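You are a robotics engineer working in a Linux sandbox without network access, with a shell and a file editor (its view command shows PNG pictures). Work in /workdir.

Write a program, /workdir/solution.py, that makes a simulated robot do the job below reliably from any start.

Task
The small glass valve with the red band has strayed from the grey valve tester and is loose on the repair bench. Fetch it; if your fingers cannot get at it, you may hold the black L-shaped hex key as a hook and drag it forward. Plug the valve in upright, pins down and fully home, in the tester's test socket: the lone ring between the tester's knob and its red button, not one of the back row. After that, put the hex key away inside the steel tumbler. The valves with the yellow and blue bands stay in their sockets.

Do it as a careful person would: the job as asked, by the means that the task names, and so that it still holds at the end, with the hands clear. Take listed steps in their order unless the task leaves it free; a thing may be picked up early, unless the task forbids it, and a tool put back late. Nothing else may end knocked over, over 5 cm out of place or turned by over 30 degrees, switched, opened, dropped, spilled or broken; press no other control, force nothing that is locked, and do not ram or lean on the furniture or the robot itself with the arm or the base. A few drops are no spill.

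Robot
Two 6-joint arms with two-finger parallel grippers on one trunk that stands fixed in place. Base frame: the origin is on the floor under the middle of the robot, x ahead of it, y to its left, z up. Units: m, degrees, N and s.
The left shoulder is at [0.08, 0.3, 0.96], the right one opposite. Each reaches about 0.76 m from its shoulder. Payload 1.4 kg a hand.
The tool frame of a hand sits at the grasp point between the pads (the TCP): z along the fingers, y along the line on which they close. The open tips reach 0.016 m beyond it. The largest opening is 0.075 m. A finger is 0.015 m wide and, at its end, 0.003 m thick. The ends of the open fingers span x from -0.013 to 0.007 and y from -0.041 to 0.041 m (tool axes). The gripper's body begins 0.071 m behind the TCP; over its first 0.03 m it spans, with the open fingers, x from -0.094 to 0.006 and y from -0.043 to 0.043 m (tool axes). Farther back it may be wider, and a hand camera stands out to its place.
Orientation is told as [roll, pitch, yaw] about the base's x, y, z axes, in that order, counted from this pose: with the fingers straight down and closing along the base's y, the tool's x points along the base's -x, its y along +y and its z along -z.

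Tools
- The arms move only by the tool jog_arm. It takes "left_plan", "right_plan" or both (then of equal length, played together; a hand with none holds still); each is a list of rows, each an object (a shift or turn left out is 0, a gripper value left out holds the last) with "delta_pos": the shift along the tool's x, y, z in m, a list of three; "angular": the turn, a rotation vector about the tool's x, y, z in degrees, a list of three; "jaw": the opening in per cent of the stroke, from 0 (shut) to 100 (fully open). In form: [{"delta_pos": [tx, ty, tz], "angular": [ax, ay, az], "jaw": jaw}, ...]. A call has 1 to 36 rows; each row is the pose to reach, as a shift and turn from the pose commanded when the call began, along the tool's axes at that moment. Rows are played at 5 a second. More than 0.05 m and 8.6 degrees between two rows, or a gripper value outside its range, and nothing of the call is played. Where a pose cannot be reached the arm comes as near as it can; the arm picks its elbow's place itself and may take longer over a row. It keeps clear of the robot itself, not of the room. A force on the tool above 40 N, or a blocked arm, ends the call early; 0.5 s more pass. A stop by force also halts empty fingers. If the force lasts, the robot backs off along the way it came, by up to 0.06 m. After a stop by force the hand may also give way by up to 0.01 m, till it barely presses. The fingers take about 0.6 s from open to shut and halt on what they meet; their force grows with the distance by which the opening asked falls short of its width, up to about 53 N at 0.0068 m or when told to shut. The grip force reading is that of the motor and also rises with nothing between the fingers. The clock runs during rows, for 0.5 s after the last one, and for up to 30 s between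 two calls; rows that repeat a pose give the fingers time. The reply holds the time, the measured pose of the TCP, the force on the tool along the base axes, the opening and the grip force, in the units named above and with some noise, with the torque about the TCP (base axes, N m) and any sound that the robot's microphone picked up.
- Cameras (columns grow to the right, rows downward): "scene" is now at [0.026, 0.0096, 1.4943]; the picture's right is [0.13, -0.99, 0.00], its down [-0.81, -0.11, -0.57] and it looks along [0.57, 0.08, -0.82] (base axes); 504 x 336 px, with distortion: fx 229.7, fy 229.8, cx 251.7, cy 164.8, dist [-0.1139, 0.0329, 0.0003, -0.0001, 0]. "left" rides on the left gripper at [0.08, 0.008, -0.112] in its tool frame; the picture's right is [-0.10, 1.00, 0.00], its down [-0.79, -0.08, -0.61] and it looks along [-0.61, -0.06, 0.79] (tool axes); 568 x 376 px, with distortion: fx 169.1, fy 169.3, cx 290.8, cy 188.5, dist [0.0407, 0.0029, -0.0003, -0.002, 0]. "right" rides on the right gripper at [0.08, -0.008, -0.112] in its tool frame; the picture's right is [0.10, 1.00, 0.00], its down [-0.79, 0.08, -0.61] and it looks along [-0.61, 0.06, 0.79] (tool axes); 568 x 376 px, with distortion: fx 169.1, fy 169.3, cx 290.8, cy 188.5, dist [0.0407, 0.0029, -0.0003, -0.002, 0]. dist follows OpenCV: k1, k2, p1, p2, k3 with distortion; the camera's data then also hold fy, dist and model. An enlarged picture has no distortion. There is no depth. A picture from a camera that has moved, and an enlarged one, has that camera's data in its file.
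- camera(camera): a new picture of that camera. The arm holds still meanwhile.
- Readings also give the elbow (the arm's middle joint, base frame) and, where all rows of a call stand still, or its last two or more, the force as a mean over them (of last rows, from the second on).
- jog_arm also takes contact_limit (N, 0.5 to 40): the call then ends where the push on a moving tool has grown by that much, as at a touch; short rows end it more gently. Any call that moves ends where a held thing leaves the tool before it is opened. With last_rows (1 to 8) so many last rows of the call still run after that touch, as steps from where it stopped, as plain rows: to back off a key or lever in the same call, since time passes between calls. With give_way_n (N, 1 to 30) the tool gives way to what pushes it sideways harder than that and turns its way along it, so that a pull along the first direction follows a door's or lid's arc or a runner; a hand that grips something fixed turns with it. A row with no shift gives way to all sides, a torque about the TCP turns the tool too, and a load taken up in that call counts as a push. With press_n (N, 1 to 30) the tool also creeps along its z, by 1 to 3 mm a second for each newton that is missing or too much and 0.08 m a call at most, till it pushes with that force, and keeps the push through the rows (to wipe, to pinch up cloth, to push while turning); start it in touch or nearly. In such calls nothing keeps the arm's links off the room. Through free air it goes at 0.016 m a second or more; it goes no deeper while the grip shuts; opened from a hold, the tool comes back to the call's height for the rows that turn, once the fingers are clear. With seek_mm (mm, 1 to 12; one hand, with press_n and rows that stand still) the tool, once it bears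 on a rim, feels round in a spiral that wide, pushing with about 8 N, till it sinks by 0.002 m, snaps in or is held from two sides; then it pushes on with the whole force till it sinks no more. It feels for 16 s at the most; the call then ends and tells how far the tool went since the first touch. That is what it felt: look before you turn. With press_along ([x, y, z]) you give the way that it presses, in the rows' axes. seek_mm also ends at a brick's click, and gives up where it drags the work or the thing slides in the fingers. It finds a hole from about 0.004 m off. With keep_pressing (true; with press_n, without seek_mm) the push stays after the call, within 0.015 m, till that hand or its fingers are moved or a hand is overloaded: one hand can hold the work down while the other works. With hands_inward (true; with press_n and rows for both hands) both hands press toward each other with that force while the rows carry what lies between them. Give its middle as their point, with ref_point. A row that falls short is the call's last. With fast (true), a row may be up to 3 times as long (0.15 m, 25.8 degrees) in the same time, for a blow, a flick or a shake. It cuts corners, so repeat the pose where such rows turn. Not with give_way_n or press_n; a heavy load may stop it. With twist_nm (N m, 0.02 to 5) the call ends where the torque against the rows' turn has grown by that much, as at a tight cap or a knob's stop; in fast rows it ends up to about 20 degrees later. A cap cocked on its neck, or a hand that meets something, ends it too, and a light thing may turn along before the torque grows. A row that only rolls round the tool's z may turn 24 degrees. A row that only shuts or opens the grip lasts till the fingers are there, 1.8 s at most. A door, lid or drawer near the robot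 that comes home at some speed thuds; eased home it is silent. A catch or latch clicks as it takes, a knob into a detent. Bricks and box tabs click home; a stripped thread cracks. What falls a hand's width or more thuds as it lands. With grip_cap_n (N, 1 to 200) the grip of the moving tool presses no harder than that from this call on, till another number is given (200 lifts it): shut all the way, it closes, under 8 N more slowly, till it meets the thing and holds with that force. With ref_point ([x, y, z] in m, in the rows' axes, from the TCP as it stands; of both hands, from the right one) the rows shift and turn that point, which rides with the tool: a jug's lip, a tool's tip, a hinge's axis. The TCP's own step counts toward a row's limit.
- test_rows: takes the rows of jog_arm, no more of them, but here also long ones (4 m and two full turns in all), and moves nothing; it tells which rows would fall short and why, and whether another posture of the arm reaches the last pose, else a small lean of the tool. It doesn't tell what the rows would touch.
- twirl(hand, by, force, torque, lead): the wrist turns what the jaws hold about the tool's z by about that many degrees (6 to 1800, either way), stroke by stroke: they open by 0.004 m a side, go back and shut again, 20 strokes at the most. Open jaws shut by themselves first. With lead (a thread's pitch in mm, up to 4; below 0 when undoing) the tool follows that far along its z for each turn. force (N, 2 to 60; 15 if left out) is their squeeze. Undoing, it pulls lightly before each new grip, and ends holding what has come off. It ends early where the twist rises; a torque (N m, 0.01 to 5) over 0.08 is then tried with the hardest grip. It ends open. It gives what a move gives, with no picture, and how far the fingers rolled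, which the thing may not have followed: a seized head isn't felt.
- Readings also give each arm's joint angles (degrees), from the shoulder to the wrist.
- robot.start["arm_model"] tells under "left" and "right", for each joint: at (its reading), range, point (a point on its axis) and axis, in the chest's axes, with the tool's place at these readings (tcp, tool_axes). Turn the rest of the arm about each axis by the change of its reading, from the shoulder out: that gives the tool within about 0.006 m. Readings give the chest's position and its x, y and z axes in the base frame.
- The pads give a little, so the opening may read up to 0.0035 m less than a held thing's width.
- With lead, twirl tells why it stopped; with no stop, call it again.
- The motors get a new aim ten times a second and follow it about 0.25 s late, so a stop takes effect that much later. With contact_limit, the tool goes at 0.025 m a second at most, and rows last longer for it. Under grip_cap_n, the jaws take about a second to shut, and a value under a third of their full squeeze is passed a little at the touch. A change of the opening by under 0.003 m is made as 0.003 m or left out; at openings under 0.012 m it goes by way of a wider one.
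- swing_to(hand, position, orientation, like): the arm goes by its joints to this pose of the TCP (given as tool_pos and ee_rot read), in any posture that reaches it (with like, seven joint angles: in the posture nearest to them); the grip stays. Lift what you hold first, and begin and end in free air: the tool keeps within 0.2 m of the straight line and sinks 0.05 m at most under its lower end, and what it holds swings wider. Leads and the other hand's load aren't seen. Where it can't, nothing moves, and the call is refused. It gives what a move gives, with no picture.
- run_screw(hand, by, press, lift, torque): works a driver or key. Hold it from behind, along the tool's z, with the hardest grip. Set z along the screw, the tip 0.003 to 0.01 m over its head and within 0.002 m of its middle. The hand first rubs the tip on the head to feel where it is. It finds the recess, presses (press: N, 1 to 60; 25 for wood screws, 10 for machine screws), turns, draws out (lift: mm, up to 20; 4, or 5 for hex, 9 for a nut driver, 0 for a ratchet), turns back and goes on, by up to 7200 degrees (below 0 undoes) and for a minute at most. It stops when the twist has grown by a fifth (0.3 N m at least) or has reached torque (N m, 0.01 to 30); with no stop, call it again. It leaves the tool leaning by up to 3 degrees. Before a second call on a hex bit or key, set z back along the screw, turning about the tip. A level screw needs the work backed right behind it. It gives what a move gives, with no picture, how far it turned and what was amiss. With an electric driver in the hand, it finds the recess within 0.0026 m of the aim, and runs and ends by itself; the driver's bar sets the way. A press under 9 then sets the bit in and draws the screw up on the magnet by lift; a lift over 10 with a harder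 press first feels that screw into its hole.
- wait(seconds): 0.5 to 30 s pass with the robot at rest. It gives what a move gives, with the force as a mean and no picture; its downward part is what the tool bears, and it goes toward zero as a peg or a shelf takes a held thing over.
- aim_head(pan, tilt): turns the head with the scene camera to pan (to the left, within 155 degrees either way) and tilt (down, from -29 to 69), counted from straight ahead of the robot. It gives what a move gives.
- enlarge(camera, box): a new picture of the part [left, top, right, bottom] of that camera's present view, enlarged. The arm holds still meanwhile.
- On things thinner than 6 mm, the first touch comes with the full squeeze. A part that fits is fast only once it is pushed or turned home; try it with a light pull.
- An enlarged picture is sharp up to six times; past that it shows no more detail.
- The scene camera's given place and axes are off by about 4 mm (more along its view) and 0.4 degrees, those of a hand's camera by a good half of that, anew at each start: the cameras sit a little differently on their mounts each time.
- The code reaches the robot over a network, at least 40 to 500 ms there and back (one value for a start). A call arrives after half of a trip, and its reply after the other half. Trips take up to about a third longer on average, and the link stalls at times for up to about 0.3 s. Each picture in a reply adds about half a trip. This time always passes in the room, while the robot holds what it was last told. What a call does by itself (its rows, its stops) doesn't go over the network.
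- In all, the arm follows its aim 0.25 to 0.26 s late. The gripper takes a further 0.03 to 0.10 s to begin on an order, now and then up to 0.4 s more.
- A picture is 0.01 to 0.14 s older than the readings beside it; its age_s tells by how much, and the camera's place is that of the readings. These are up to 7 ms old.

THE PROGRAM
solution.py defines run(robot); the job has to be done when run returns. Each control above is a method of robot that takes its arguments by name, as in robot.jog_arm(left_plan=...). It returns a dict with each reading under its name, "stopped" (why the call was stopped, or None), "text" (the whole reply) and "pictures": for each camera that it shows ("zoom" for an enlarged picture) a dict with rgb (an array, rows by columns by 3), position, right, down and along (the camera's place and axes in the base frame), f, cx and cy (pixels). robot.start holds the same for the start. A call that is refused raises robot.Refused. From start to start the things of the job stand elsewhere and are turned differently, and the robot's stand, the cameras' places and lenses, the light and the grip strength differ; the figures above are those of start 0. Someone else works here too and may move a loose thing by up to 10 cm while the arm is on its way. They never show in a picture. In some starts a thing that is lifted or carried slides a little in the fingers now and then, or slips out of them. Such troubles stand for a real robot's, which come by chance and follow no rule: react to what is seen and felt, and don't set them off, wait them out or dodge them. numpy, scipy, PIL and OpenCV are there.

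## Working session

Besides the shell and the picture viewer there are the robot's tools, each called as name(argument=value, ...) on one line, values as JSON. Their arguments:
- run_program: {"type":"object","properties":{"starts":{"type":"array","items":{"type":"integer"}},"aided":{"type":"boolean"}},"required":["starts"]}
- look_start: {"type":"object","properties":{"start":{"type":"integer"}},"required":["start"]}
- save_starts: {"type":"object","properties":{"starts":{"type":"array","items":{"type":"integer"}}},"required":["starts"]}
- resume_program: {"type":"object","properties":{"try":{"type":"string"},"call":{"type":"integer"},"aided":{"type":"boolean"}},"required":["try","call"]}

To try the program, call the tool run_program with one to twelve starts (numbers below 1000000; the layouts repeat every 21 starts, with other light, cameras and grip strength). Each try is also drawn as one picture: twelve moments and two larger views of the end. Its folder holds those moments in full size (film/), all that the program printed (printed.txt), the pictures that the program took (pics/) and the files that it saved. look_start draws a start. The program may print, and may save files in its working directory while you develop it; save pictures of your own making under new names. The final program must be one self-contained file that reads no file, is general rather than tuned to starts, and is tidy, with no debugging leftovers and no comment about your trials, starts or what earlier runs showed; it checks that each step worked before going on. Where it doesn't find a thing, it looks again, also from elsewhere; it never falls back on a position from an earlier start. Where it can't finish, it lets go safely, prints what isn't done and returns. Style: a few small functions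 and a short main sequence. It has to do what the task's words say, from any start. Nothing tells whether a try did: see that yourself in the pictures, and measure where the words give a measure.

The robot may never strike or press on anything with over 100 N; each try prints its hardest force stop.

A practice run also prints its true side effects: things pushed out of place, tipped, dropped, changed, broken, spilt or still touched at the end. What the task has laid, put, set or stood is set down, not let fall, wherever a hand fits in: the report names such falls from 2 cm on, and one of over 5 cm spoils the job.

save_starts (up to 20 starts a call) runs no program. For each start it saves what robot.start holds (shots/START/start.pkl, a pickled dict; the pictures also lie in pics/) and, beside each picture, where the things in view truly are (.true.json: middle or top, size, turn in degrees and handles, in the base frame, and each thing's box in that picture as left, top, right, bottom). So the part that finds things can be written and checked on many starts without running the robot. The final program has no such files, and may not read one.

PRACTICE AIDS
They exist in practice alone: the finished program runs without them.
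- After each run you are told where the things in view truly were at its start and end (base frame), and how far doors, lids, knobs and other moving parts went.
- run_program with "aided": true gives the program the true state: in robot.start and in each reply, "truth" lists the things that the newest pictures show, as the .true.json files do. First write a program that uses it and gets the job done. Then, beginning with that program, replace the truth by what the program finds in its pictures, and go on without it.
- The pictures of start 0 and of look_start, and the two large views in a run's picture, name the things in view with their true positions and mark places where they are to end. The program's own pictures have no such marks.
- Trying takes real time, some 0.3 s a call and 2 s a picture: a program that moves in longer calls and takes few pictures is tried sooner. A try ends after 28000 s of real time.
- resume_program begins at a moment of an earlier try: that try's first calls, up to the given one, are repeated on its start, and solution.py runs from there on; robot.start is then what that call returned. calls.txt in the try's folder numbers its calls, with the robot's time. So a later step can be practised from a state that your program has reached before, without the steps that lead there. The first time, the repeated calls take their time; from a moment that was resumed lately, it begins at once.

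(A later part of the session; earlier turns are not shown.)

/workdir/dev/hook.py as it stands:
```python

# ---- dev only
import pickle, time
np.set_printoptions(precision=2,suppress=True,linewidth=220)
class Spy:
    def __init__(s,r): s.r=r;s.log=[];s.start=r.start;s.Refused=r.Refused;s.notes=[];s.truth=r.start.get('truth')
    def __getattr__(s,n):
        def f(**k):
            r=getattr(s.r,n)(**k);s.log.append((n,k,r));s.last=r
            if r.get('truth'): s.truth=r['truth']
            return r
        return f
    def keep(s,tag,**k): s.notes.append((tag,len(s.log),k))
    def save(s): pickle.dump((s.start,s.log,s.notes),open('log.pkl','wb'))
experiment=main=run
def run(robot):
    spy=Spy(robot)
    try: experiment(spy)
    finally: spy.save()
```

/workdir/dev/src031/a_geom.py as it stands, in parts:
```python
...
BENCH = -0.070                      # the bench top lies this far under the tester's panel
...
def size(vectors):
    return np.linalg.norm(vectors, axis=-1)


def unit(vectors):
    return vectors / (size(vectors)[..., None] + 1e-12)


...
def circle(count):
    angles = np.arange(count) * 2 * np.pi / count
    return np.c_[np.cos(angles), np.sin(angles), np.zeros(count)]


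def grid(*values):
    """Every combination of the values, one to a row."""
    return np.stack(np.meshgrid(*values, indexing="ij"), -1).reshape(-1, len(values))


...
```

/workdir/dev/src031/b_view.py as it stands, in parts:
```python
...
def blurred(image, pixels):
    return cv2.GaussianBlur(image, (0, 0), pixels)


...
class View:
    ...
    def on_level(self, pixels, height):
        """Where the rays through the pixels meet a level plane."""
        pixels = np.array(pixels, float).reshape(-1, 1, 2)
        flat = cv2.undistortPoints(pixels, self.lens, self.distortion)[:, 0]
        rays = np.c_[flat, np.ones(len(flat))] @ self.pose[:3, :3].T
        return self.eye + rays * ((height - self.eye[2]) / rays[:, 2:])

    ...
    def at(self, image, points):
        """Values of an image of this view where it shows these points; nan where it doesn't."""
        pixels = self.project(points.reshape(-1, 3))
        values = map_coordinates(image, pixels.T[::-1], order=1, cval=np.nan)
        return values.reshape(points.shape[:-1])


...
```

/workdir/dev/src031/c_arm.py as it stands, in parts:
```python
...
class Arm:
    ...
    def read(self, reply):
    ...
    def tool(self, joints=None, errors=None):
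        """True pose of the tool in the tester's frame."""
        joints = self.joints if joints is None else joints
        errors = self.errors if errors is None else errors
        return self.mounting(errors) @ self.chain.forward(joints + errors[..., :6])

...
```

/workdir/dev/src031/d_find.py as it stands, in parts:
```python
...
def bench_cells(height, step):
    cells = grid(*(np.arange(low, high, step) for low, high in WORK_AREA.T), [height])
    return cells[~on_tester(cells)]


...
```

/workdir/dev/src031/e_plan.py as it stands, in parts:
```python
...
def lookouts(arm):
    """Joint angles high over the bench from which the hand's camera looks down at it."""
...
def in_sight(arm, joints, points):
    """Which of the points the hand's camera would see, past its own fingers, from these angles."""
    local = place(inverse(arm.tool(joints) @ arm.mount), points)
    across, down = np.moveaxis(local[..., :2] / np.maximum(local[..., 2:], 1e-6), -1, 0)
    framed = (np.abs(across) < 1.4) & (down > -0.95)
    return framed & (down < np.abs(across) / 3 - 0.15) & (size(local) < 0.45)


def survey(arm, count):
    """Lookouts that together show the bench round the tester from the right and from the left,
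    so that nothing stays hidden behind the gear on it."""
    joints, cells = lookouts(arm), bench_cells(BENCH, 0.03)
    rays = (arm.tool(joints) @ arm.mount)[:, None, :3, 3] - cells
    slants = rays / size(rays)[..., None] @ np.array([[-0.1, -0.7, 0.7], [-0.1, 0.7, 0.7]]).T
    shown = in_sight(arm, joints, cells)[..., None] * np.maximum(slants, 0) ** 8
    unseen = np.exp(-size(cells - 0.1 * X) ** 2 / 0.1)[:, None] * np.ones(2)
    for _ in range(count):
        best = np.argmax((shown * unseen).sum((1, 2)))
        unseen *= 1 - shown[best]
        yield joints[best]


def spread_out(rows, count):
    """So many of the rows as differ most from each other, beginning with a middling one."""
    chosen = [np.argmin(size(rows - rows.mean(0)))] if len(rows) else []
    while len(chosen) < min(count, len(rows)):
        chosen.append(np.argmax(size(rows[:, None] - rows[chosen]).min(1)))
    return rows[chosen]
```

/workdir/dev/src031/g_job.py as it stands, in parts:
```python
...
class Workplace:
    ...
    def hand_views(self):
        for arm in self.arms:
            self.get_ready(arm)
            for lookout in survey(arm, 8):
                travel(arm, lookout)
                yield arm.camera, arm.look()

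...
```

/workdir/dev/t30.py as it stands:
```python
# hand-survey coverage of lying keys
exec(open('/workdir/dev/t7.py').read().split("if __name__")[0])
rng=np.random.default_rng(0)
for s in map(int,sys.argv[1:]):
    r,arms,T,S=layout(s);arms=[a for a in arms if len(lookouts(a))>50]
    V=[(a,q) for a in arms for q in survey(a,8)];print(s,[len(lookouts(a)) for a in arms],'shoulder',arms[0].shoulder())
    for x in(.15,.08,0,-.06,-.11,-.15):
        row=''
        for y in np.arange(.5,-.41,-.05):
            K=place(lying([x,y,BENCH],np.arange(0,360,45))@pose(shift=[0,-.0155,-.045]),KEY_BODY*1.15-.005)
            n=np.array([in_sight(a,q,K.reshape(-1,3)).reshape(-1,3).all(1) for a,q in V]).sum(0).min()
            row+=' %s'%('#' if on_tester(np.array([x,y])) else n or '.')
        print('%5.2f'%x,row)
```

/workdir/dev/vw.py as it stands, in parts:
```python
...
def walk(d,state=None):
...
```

```bash
cd /workdir && python3 - <<'E'
p='/workdir/src/e_plan.py';s=open(p).read()
old=s[s.index('def survey('):s.index('def spread_out(')]
s=s.replace(old,'''def survey(arm, count):
    """Lookouts that together show the bench round the tester from above, from the right and from
    the left, so that nothing stays hidden behind the gear on it."""
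    joints, cells = lookouts(arm), bench_cells(BENCH, 0.04)
    rays = unit((arm.tool(joints) @ arm.mount)[:, None, :3, 3] - cells)
    slants = np.maximum(rays @ np.transpose([Z, [-0.1, -0.7, 0.7], [-0.1, 0.7, 0.7]]), 0)
    whole = np.all([in_sight(arm, joints, cells + 0.06 * side) for side in circle(4)], 0)
    shown = whole[..., None] * slants ** [1, 8, 8]
    unseen = np.exp(-size(cells - [-0.05, 0.2, 0]) ** 2 / 0.1)[:, None] * [3, 1, 1]
    for _ in range(count):
        best = np.argmax((shown * unseen).sum((1, 2)))
        unseen *= 1 - shown[best]
        yield joints[best]


''')
open(p,'w').write(s)
E
sed -i 's/survey(a,8)/survey(a,12)/' dev/t30.py; sed -i 's/survey(arm, 8)/survey(arm, 12)/' src/g_job.py; python3 dev/t30.py 44 4 6 0
cat > dev/t31.py <<'E'
# top-down warmth maps from scene tiles
exec(open('/workdir/dev/vw.py').read())
ims=[]
xs,ys=np.arange(.12,-.2,-.001),np.arange(.48,-.0,-.001)
G=grid(xs,ys,[BENCH]).reshape(len(xs),len(ys),3)
for run in sys.argv[1:]:
    for i,tag,v,tr,a in walk(run):
        if tag=='scene*' and size(v.on_level([252,168],BENCH)[0,:2]-[0,.24])<.03:
            L=np.log(blurred(v.rgb,1)+4);w=np.nan_to_num(v.at(L[...,0]-L[...,2],G));rgb=np.stack([np.nan_to_num(v.at(v.rgb[...,c],G)) for c in(2,1,0)],-1)
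            im=(255*(rgb/255)**.6).astype(np.uint8);wm=cv2.applyColorMap(np.clip(w*170,0,255).astype(np.uint8),cv2.COLORMAP_JET)
            for k in range(20,320,50): im[k,::4]=255
            for k in range(30,480,50): im[::4,k]=255
            ims.append(np.vstack([im,wm]));print(run,i,np.percentile(w[180:280,100:400],[5,50,95]));break
cv2.imwrite('/workdir/dev/v.png',np.hstack(ims))
E
python3 dev/t31.py 032_start123 031_start111 031_start124
```

```text
44 [1692] shoulder [-0.37  0.16  0.03]
 0.15  1 2 3 3 2 2 2 # # # # # # # # . . . .
 0.08  1 3 4 4 3 3 3 # # # # # # # # . . . .
 0.00  2 3 4 3 3 4 4 # # # # # # # # 1 1 1 1
-0.06  3 3 3 3 4 3 3 2 3 2 1 . 1 2 1 1 1 . .
-0.11  2 2 2 4 4 3 2 3 3 3 4 2 2 2 2 1 . . .
-0.15  1 1 2 2 2 2 3 3 4 3 3 3 2 2 1 1 . . .
4 [1607] shoulder [-0.42  0.06  0.03]
 0.15  . 1 1 2 1 1 2 # # # # # # # # . . . .
 0.08  1 2 3 4 4 3 3 # # # # # # # # . . . .
 0.00  2 2 4 5 5 6 4 # # # # # # # # 1 2 1 1
-0.06  2 2 3 3 3 4 4 3 3 2 3 3 2 1 2 1 1 1 1
-0.11  1 3 3 2 3 3 4 3 2 3 3 2 2 3 1 1 1 . .
-0.15  1 2 3 2 2 2 2 2 3 2 2 2 3 2 1 1 . . .
6 [1590] shoulder [-0.42  0.11  0.03]
 0.15  . 1 1 4 3 4 2 # # # # # # # # . . . .
 0.08  1 2 4 4 5 4 3 # # # # # # # # . . . .
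 0.00  3 3 5 6 5 5 3 # # # # # # # # 1 1 1 .
-0.06  2 3 4 5 4 4 4 2 2 2 1 1 1 2 2 2 1 . .
-0.11  1 2 3 3 4 4 3 3 3 2 1 2 2 2 2 1 1 . .
-0.15  1 1 2 2 2 3 3 3 3 2 2 2 2 2 2 1 1 . .
0 [729, 411] shoulder [-0.57  0.24  0.03]
 0.15  . 1 2 1 1 2 2 # # # # # # # # 1 . . .
 0.08  . 1 2 3 4 2 2 # # # # # # # # 1 1 1 .
 0.00  3 4 3 3 5 5 7 # # # # # # # # 2 2 1 1
-0.06  2 3 4 4 3 6 8 10 7 8 7 7 4 2 2 3 2 . .
-0.11  1 3 3 4 3 5 9 9 10 12 10 8 7 4 4 3 2 1 .
-0.15  1 2 3 2 4 5 7 8 10 11 9 7 7 6 3 2 1 1 .
032_start123 8 [0.63 0.74 0.97]
031_start111 8 [0.26 0.28 0.36]
031_start124 8 [0.81 0.91 1.17]
```

View /workdir/dev/v.png

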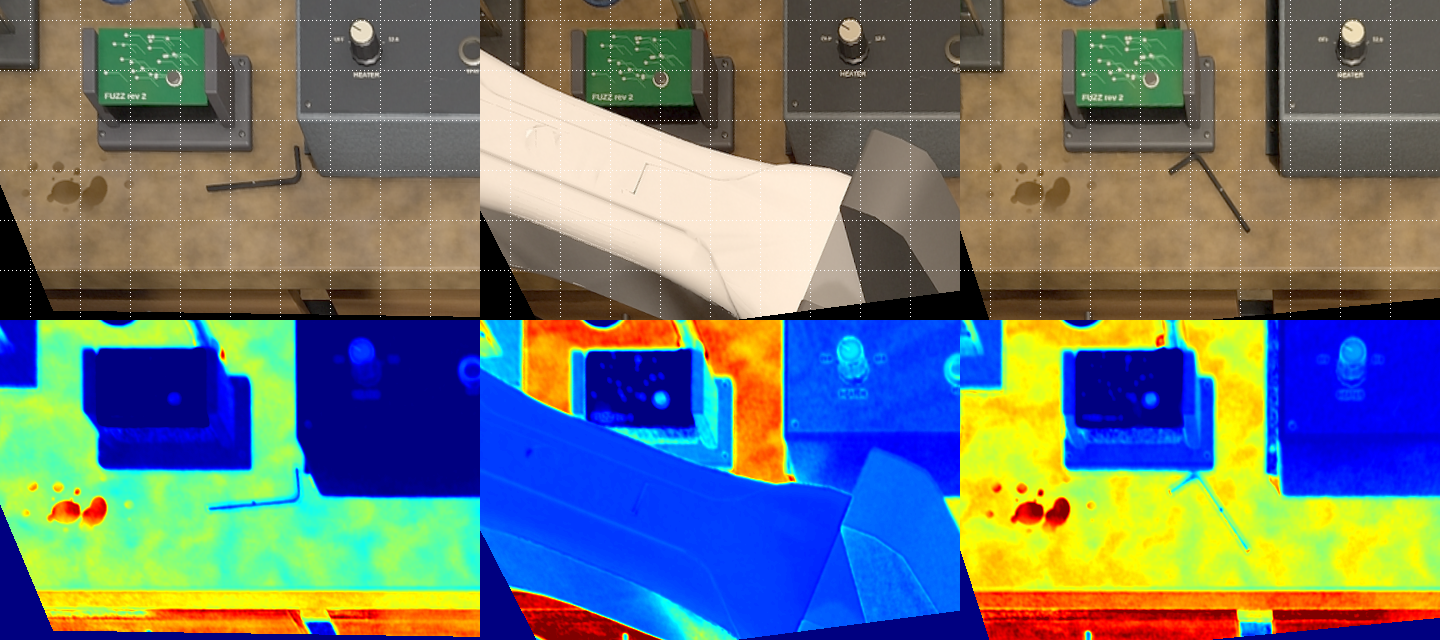

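```bash
cd /workdir && wc -l src/*.py && cat dev/build.sh && ls runs | tail -5
```

```text
  117 src/a_geom.py
  209 src/b_view.py
  214 src/c_arm.py
  292 src/d_find.py
  174 src/e_plan.py
   76 src/f_things.py
  280 src/g_job.py
 1362 total
#!/bin/bash
# build.sh [experiment.py]: concatenates src/ (plus dev hook and experiment) into solution.py
cd /workdir
if [ -n "$1" ]; then cat src/[a-z]_*.py dev/hook.py "$1" > solution.py; else cat src/[a-z]_*.py > solution.py; fi
python3 -m py_compile solution.py
032_start116
032_start121
032_start123
033_start0
033_start20
```

```bash
cd /workdir && cat src/a_geom.py src/b_view.py src/c_arm.py
```

```text
"""Plug the stray valve into the tester's test socket, then put the hex key in the tumbler.

Places are given in the tester's frame: the origin is on the panel in the middle of the test
socket, x points to the tester's back, y to its left and z up. Units: m, degrees, N.
"""
from contextlib import suppress
from dataclasses import dataclass

import cv2
import numpy as np
from scipy.ndimage import map_coordinates
from scipy.spatial.transform import Rotation

X, Y, Z = np.eye(3)
BENCH = -0.070                      # the bench top lies this far under the tester's panel
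STROKE = 0.075                      # the jaws' largest opening


class Trouble(Exception):
    """A step did not work."""


# ---------------------------------------------------------------- geometry

def pose(turn=(0, 0, 0), shift=(0, 0, 0)):
    """4x4 transforms from rotation vectors and shifts; both may be stacked."""
    turn, shift = np.broadcast_arrays(np.radians(turn), np.asarray(shift, float))
    out = np.zeros(turn.shape[:-1] + (4, 4))
    matrices = Rotation.from_rotvec(turn.reshape(-1, 3).copy()).as_matrix()
    out[..., :3, :3] = matrices.reshape(turn.shape + (3,))
    out[..., :3, 3], out[..., 3, 3] = shift, 1
    return out


def frame(axes, origin):
    """The transform with these three axes and this origin."""
    return pose(Rotation.from_matrix(np.transpose(axes)).as_rotvec(degrees=True), origin)


def inverse(transform):
    return np.linalg.inv(transform)


def place(transform, points):
    """A point, or rows of points, carried by a transform or by each of a stack of them."""
    if points.ndim == 1:
        return place(transform, points[None])[..., 0, :]
    return points @ np.swapaxes(transform[..., :3, :3], -1, -2) + transform[..., None, :3, 3]


def gap(start, end):
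    """Shift and rotation vector, along the outer axes, from one pose to another."""
    turn = end[..., :3, :3] @ np.swapaxes(start[..., :3, :3], -1, -2)
    vectors = Rotation.from_matrix(turn.reshape(-1, 3, 3)).as_rotvec(degrees=True)
    return np.concatenate([end[..., :3, 3] - start[..., :3, 3],
                           vectors.reshape(turn.shape[:-1])], -1)


def size(vectors):
    return np.linalg.norm(vectors, axis=-1)


def unit(vectors):
    return vectors / (size(vectors)[..., None] + 1e-12)


def about(axis, angles):
    return pose(np.multiply.outer(angles, axis))


def pivot(point, turn, shift=0):
    """A turn about a point, then a shift."""
    return pose(turn, point + shift) @ pose(shift=-point)


FINGERS_DOWN = about(Y, 180)


def pointing(position, heading, lean, roll=0):
    """Tool pose whose fingers lean from straight down toward a heading."""
    return (pose(shift=position) @ about(Z, heading) @ about(-Y, lean) @ FINGERS_DOWN
            @ about(Z, roll))


def bearing(vector):
    return np.degrees(np.arctan2(vector[..., 1], vector[..., 0]))


def circle(count):
    angles = np.arange(count) * 2 * np.pi / count
    return np.c_[np.cos(angles), np.sin(angles), np.zeros(count)]


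def grid(*values):
    """Every combination of the values, one to a row."""
    return np.stack(np.meshgrid(*values, indexing="ij"), -1).reshape(-1, len(values))


def linearised(function, values):
    """A function's flattened result, and its derivatives; it has to take stacked values."""
    results = function(values + 1e-5 * np.eye(len(values) + 1, len(values), -1))
    results = results.reshape(len(results), -1)
    return results[0], (results[1:] - results[0]).T / 1e-5


def estimate(model, measured, noise, mean, spread):
    """The likeliest values, given a prior (mean, covariance) and model(values) = measured.
    Returns them with their covariance and the worst misfit in standard deviations."""
    values, measured, noise = mean, np.ravel(measured), np.ravel(noise)
    for _ in range(4):
        expected, rates = linearised(model, values)
        gain = np.linalg.solve(rates @ spread @ rates.T + np.diag(noise ** 2), rates @ spread).T
        values = mean + gain @ (measured - expected + rates @ (values - mean))
    misfits = np.r_[(measured - expected) / noise, (values - mean) / np.sqrt(np.diag(spread))]
    return values, spread - gain @ rates @ spread, np.abs(misfits).max()


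# ---------------------------------------------------------------- pictures

RED = np.float32([1, -1.5, 0.5])


def blurred(image, pixels):
    return cv2.GaussianBlur(image, (0, 0), pixels)


def camera_pose(picture):
    return frame([picture["right"], picture["down"], picture["along"]], picture["position"])


@dataclass
class View:
    """A picture with the pose of its camera."""
    picture: dict
    pose: np.ndarray

    def __post_init__(self):
        p = self.picture
        self.rgb = p["rgb"].astype(np.float32)
        self.eye = self.pose[:3, 3]
        self.lens = np.array([[p["f"], 0, p["cx"]], [0, p.get("fy", p["f"]), p["cy"]], [0, 0, 1]])
        self.distortion = np.array(p.get("dist", np.zeros(5)), float)

    def project(self, points, camera=None):
        """Pixels of points; those behind the camera land far outside the picture."""
        camera = self.pose if camera is None else camera
        local = place(inverse(camera), np.atleast_2d(points))
        flat = np.clip(local[..., :2] / np.maximum(local[..., 2:], 1e-6), -2.5, 2.5)
        k1, k2, p1, p2, _ = self.distortion
        r2, tangential = (flat ** 2).sum(-1, keepdims=True), np.array([p2, p1])
        flat = flat * (1 + k1 * r2 + k2 * r2 ** 2 + 2 * (flat @ tangential)[..., None])
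        return (flat + r2 * tangential) * np.diag(self.lens)[:2] + self.lens[:2, 2]

    def on_level(self, pixels, height):
        """Where the rays through the pixels meet a level plane."""
        pixels = np.array(pixels, float).reshape(-1, 1, 2)
        flat = cv2.undistortPoints(pixels, self.lens, self.distortion)[:, 0]
        rays = np.c_[flat, np.ones(len(flat))] @ self.pose[:3, :3].T
        return self.eye + rays * ((height - self.eye[2]) / rays[:, 2:])

    def shows(self, pixels):
        return ((pixels > 3) & (pixels < np.array(self.rgb.shape[1::-1]) - 4)).all(-1)

    def brightness(self):
        return np.log(self.rgb[..., 0] + 15)

    def redness(self, blur=0.5):
        """About 1 on red things, about 0 on grey and on brown ones."""
        return np.log(blurred(self.rgb, blur) + 5) @ RED

    def scale(self, point):
        """Pixels to the metre at a point."""
        return self.lens[0, 0] / size(point - self.eye)

    def at(self, image, points):
        """Values of an image of this view where it shows these points; nan where it doesn't."""
        pixels = self.project(points.reshape(-1, 3))
        values = map_coordinates(image, pixels.T[::-1], order=1, cval=np.nan)
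        return values.reshape(points.shape[:-1])


class Camera:
    """One of the robot's cameras; locate(picture) tells where it truly was."""

    def __init__(self, robot, name, locate):
        self.robot, self.name, self.locate = robot, name, locate
        self.whole = None

    def look(self):
        picture = self.robot.camera(camera=self.name)["pictures"][self.name]
        self.whole = View(picture, self.locate(picture))
        return self.whole

    def zoom(self, point, width):
        """A new picture, from where the last look was taken, of about this width round a point."""
        whole = View(self.whole.picture, self.locate(self.whole.picture))
        full = np.array(whole.rgb.shape[1::-1])
        half = full / 2 * np.clip(width * whole.scale(point) / full[0], 1 / 6, 0.8)
        middle = np.clip(whole.project(point)[0], half, full - half)
        box = np.r_[middle - half, middle + half].tolist()
        picture = self.robot.enlarge(camera=self.name, box=box)["pictures"]["zoom"]
        return View(picture, self.locate(picture))


def sample(image, pixels):
    """Values of an image at pixels (m x n x 2)."""
    return cv2.remap(image, pixels.astype(np.float32), None, cv2.INTER_CUBIC)


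def slopes(image, blur=0.8):
    smooth = blurred(image, blur)
    return np.stack([cv2.Scharr(smooth, -1, 1, 0), cv2.Scharr(smooth, -1, 0, 1)], -1) / 32


def blobs(mask):
    """Middles and areas of the patches in a mask."""
    _, _, stats, middles = cv2.connectedComponentsWithStats(mask.astype(np.uint8))
    return middles[1:], stats[1:, cv2.CC_STAT_AREA]


def outline_in(view, points, tangents, camera=None):
    """Pixels, normals toward the bright side, and weights of an outline's points."""
    pixels = view.project(points, camera)
    along = view.project(points + 1e-4 * tangents, camera) - pixels
    length = size(along) + 1e-12
    return pixels, along[:, ::-1] * [1, -1] / length[:, None], length / length.sum()


def match_outline(slope, pixels, normals, weights, reach):
    """The shift that lays an outline on the picture's edges, and the share of it that fits."""
    shift, pixels = np.zeros(2), pixels - 0.6 * normals   # blur makes bright things look larger
    for span, step in ((reach, max(1, reach / 60)), (2, 0.25), (0.25, 0.0625)):
        steps = np.arange(-span, span + 1e-6, step)
        shifts = shift + grid(steps, steps)
        found = sample(slope, pixels + shifts[:, None])
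        strength, across = size(found), (found * normals).sum(-1)
        best = np.argmax((across * np.abs(across) / (strength + 0.02) ** 1.5) @ weights)
        shift = shifts[best]
    return shift, ((across[best] > 0.8 * strength[best]) & (strength[best] > 0.03)) @ weights


# ---------------------------------------------------------------- the tester

def disc(radius):
    return radius * circle(24), circle(24)


def oblong(half_x, half_y):
    normals = np.repeat([X, Y, -X, -Y], 8, axis=0)
    along = np.cross(Z, normals) * np.tile(np.linspace(-0.85, 0.85, 8), 4)[:, None]
    return (normals + along) * [half_x, half_y, 0], normals


# A mark is its middle and its outlines: (shape, height of its near edge, of its far edge,
# +1 if bright inside or -1 if dark).
RING = [(disc(0.0117), 0.002, 0.003, 1), (disc(0.0093), 0.003, 0.0025, -1)]
MARKS = {"meter": ([0.105, -0.0995, 0], [(oblong(0.026, 0.0423), 0.0057, 0.002, 1)]),
         "button": ([-0.005, -0.09, 0], [(disc(0.0087), 0.0054, 0.0067, 1)]),
         "knob": ([0, 0.095, 0], [(disc(0.0087), 0.0183, 0.0194, 1)]),
         "socket": ([0, 0, 0], RING),
         "spare": ([0.115, 0.12, 0], RING)}


def mark_outline(name, eye):
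    middle, outlines = MARKS[name]
    points, tangents = [], []
    for (edge, normals), near, far, sign in outlines:
        facing = ((eye - middle - edge) * normals).sum(1) > 0
        points.append(middle + edge + np.outer(np.where(facing, near, far), Z))
        tangents.append(sign * np.cross(Z, normals))
    return np.vstack(points), np.vstack(tangents)


def register(view, camera, mean, spread):
    """Correct an estimate (mean, covariance) so that the tester's marks fall where the picture
    shows them; camera(values) is the camera's pose. Also returns the names of the marks seen."""
    slope, values, doubt, seen, worst = slopes(view.brightness()), mean, spread, {}, 0

    def pixels_of(points):
        return lambda values: view.project(points, camera(values))

    for name in 2 * list(MARKS):
        at = camera(values)
        points, tangents = mark_outline(name, at[:3, 3])
        middle = points.mean(0)
        pixel, rates = linearised(pixels_of(middle), values)
        if not view.shows(pixel) or unit(at[:3, 3] - middle)[2] < 0.3:  # a flat view misleads
            continue
        reach = min(80, 3 + 3 * np.sqrt(np.linalg.eigvalsh(rates @ doubt @ rates.T)[1]))
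        shift, share = match_outline(slope, *outline_in(view, points, tangents, at), reach)
        if share > 0.7:
            noise = 0.3 + 0.0002 * view.lens[0, 0] / size(middle - at[:3, 3])
            seen[name] = middle, pixel + shift, [noise] * 2
            middles, pixels, noises = map(np.array, zip(*seen.values()))
            values, doubt, worst = estimate(pixels_of(middles), pixels, noises, mean, spread)
    return (values, doubt, list(seen)) if worst < 4 else (mean, spread, [])


def guess_tester(view):
    """Rough pose of the tester: a red button with a bright meter and knob on a dark panel."""
    spots, areas = blobs(view.redness() > 0.4)
    spots = spots[(areas > 2) & (areas < 120)]
    if not len(spots):
        return None
    meter = grid([0.09, 0.105, 0.12], [-0.13, -0.1, -0.07], [0])
    panel = np.r_[grid([-0.04, 0.04], [-0.21, -0.14, -0.04, 0.04, 0.13], [0]),
                  grid([0.08, 0.13], [-0.19, -0.17, -0.03], [0])]
    probes = np.r_[meter, [[0, 0.095, 0.019]], panel]
    buttons = np.vstack([view.on_level(spots, z) for z in np.arange(0.75, 1.05, 0.02)])
    poses = (pose(shift=buttons)[:, None] @ about(Z, np.arange(-120, 120, 2))
             @ pose(shift=[0.005, 0.09, -0.006])).reshape(-1, 4, 4)
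    light = view.at(view.brightness(), place(poses, probes))
    scores = light[:, :9].mean(1) + 0.5 * light[:, 9] - 1.5 * np.maximum(light[:, 10:], 3.5).mean(1)
    scores = np.nan_to_num(scores - light[:, 10:].std(1), nan=-99)
    return poses[np.argmax(scores)]


def locate_tester(view, rough):
    """The tester's pose from its marks, or None if they are not there."""
    def camera(values):
        return pose(values[..., :1] * Z, values[..., 1:]) @ inverse(rough) @ view.pose

    values, _, seen = register(view, camera, np.zeros(4), np.diag([2, 0.01, 0.01, 0.015]) ** 2)
    return view.pose @ inverse(camera(values)) if len(seen) >= 4 else None


# ---------------------------------------------------------------- the arms

SHOULDER_DOWN = np.eye(6)[1]        # this joint alone lowers the hand nearly straight


class Chain:
    """An arm's kinematics as its readings tell them, in the base frame."""
    JOINTS = [0, 1, 3, 4, 5, 6]     # the third of the seven readings is that of a fixed joint
    USUAL = [0, 40, 80, 30, 90, 0]

    def __init__(self, start, side):
        model, chest = start["arm_model"][side], np.array(start["chest position"])
        self.home, limits, points, axes = (np.array(model[key], float)[self.JOINTS]
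                                           for key in ("at", "range", "point", "axis"))
        self.low, self.high = limits.T
        self.points, self.axes = points + chest, axes / size(axes)[:, None]
        self.tool = frame(model["tool_axes"], model["tcp"] + chest)
        self.twists = np.zeros((6, 4, 4))
        self.twists[:, :3, :3] = np.cross(np.eye(3), self.axes[:, None])
        self.twists[:, :3, 3] = np.cross(self.points, self.axes)
        self.leftward = np.sign(axes[0, 2])

    def links(self, joints):
        """How each link is displaced from where it was at the start."""
        angles = np.radians(joints - self.home)[..., None, None]
        twists = self.twists
        links = np.eye(4) + np.sin(angles) * twists + (1 - np.cos(angles)) * (twists @ twists)
        for joint in range(1, 6):
            links[..., joint, :, :] = links[..., joint - 1, :, :] @ links[..., joint, :, :]
        return links

    def forward(self, joints):
        return self.links(joints)[..., 5, :, :] @ self.tool

    def solve(self, goals, seed=None):
        """Joint angles for one or many tool poses, and whether they reach them."""
        joints = np.zeros(goals.shape[:-2] + (6,)) + (self.USUAL if seed is None else seed)
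        if seed is None:
            joints[..., 0] = self.leftward * bearing(goals[..., :3, 3] - self.points[0])
        for _ in range(25):
            links = self.links(joints)
            at = links[..., 5, :, :] @ self.tool
            error = gap(at, goals) * np.repeat([1000, 3], 3)
            if np.abs(error).max(initial=0) < 0.01:
                break
            axes = (links[..., :3, :3] @ self.axes[..., None])[..., 0]
            levers = at[..., None, :3, 3] - place(links, self.points[:, None])[..., 0, :]
            rates = np.concatenate([np.radians(1000 * np.cross(axes, levers)), 3 * axes], -1)
            normal = rates @ np.swapaxes(rates, -1, -2) + 0.02 * np.eye(6)
            step = np.linalg.solve(normal, rates @ error[..., None])[..., 0]
            step *= 25 / np.maximum(np.abs(step).max(-1, keepdims=True), 25)
            joints = np.clip(joints + step, self.low + [0, 0, 20, 0, 0, 0], self.high)
        return joints, size(error) < 0.5

    def leeway(self, joints):
        """Degrees to the nearest joint limit; a nearly straight elbow counts as one."""
        return np.minimum(joints - self.low - [0, 0, 25, 0, 0, 0], self.high - joints).min(-1)


class Arm:
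    """One arm, with an estimate of how its true pose differs from its readings."""
    # Joint offsets, turn and shift of the shoulder, turn and shift of the camera on its mount.
    DOUBT = np.r_[[4] * 6, [1.5] * 3, [0.02] * 3, [0.25] * 3, [0.0025] * 3]
    DRIFT = np.r_[[0.05] * 6, [0.02] * 3, [0.0003] * 3, [0] * 6]
    STIFFNESS = np.array([80, 80, 80, 10, 10, 10])      # N m / rad
    WIGGLE = np.outer(np.linspace(2, 0, 16) * (-1) ** np.arange(16), [0.3, 1, -1, -0.7, 0.45, 0.4])

    def __init__(self, robot, side):
        self.robot, self.side, self.chain = robot, side, Chain(robot.start, side)
        self.errors, self.spread = np.zeros(18), np.diag(self.DOUBT ** 2)
        self.base, self.calibrated, self.marks_seen, self.sounds = np.eye(4), False, [], ""
        self.camera = Camera(robot, side, lambda picture: self.camera_at(picture, self.errors))
        self.mount = inverse(self.chain.tool) @ camera_pose(robot.start["pictures"][side])
        self.thing, self.hold = None, None          # what it holds, and the tool's pose on that
        self.read(robot.start)
        self.commanded = self.joints

    def read(self, reply):
        def reading(name):
            return np.array(reply[f"{self.side}_{name}"])

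        turn = Rotation.from_euler("xyz", reading("ee_rot"), degrees=True).as_rotvec(degrees=True)
        told = pose(turn, reading("tool_pos")) @ FINGERS_DOWN
        self.joints = self.chain.solve(told, reading("joint angles")[Chain.JOINTS])[0]
        self.opening, self.stopped = float(reading("gripper_width")), reply["stopped"]
        self.sounds += f" {reply.get('heard', '')}"

    @property
    def load(self):
        """Points of what it holds, in the tool's frame."""
        return place(inverse(self.hold), self.thing.body) if self.thing else np.zeros((0, 3))

    def held(self):
        """Pose of what it holds."""
        return self.tool() @ inverse(self.hold)

    def mounting(self, errors):
        return self.base @ pivot(self.chain.points[0], errors[..., 6:9], errors[..., 9:12])

    def shoulder(self):
        return place(self.base, self.chain.points[0])

    def tool(self, joints=None, errors=None):
        """True pose of the tool in the tester's frame."""
        joints = self.joints if joints is None else joints
        errors = self.errors if errors is None else errors
        return self.mounting(errors) @ self.chain.forward(joints + errors[..., :6])

    def solve(self, goals, seed=None):
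        """Readings at which the tool truly has these poses, and whether they can be reached."""
        joints, reached = self.chain.solve(inverse(self.mounting(self.errors)) @ goals, seed)
        joints = joints - self.errors[:6]
        return joints, reached & (self.chain.leeway(joints) > 0)

    def reach(self, goal, seed=None):
        joints, reached = self.solve(goal, seed)
        if not np.all(reached):
            raise Trouble(f"the {self.side} arm does not reach")
        return joints

    def camera_at(self, picture, errors):
        on_hand = inverse(self.chain.forward(self.joints)) @ camera_pose(picture)
        return self.tool(errors=errors) @ on_hand @ pose(errors[..., 12:15], errors[..., 15:])

    def correct(self, view):
        """Refine the estimate by the tester's marks in a fresh view; returns the view anew."""
        self.errors, self.spread, self.marks_seen = register(
            view, lambda errors: self.camera_at(view.picture, errors),
            self.errors, self.spread + np.diag(self.DRIFT ** 2))
        return View(view.picture, self.camera.locate(view.picture))

    def correct_by(self, view, point, pixel, noise):
        """Refine the estimate by where a fresh view shows a known point."""
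        self.errors, self.spread, _ = estimate(
            lambda errors: view.project(point, self.camera_at(view.picture, errors)),
            pixel, [noise] * 2, self.errors, self.spread + 4 * np.diag(self.DRIFT ** 2))

    def look(self):
        return self.correct(self.camera.look())

    def play(self, path, jaw=None, may_block=False):
        """Command these joint angles one after the other."""
        start, goals = self.chain.forward(self.commanded), self.chain.forward(np.array(path))
        steps = gap(np.eye(4), inverse(start) @ goals)
        rows = [{"delta_pos": step[:3].tolist(), "angular": step[3:].tolist()} for step in steps]
        if jaw is not None:
            rows[0]["jaw"] = 100 * min(jaw / STROKE, 1)
        self.read(self.robot.jog_arm(**{self.side + "_plan": rows}))
        self.commanded, stopped = path[-1], self.stopped
        if stopped:
            self.relax()
            if not (may_block and "blocked" in stopped):
                raise Trouble(f"the {self.side} arm stopped: {stopped}")

    def relax(self):
        """Aim at where the arm is, so that it presses on nothing."""
        goal = self.chain.forward(self.joints)
        angles = Rotation.from_matrix((goal @ FINGERS_DOWN)[:3, :3]).as_euler("xyz", degrees=True)
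        reply = self.robot.swing_to(hand=self.side, like=np.insert(self.joints, 2, 0).tolist(),
                                    position=goal[:3, 3].tolist(), orientation=angles.tolist())
        self.commanded = self.joints
        self.read(reply)

    def go(self, *stations, pace=0.04):
        """Move straight, joint-wise, through these angles, by about this distance a row."""
        path = [self.commanded]
        for station in stations:
            tools = self.chain.forward(np.linspace(path[-1], station, 9))
            steps = gap(tools[:-1], tools[1:])
            rows = 8 * max(size(steps[:, :3]).max() / pace, size(steps[:, 3:]).max() / 7)
            path += list(np.linspace(path[-1], station, int(rows + 0.99) + 1)[1:])
        path.append(path[-1])
        for first in range(1, len(path), 30):
            self.play(path[first:first + 30])

    def settle(self, joints):
        """Come to rest at these angles: a small, fading wiggle works the joints' friction off."""
        if np.abs(joints - self.commanded).max() > 1.5:
            self.go(joints, pace=0.012)
        self.play([joints, *(joints + self.WIGGLE)])

    def lower(self, joints):
        """From rest above these angles, go down to them by the shoulder alone."""
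        self.go(joints + 0.4 * SHOULDER_DOWN, pace=0.008)
        for _ in range(2):
            short = joints[1] - self.joints[1]
            if short > 0.3:
                self.play([self.commanded + short * SHOULDER_DOWN] * 2)

    def touch(self, joints):
        """Go down till the hand, or its load, bears lightly on what it meets near these angles."""
        self.settle(joints - 1.5 * SHOULDER_DOWN)
        self.go(joints + 1.1 * SHOULDER_DOWN, pace=0.006)
        for _ in range(4):
            height = self.tool()[2, 3]
            self.go(self.commanded + 0.6 * SHOULDER_DOWN, pace=0.006)
            if height - self.tool()[2, 3] < 0.002:
                break

    def push(self, joints, force):
        """Press straight down at these angles. The aim is moved by as much as each soft joint
        yields to the force, so that the hand stays as it is. The force swells and fades again."""
        rises = linearised(lambda joints: self.tool(joints)[..., 2, 3], joints)[1][0]
        yields = -np.degrees(np.degrees(rises)) / self.STIFFNESS
        forces = np.interp(np.arange(25), [0, 9, 13, 23], [4, force, force, 4])
        self.play(joints + np.outer(forces, yields), may_block=True)

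    def lift(self, degrees):
        self.go(self.commanded - degrees * SHOULDER_DOWN, pace=0.015)

    def set_jaws(self, opening):
        self.play([self.commanded] * 4, jaw=opening)
```

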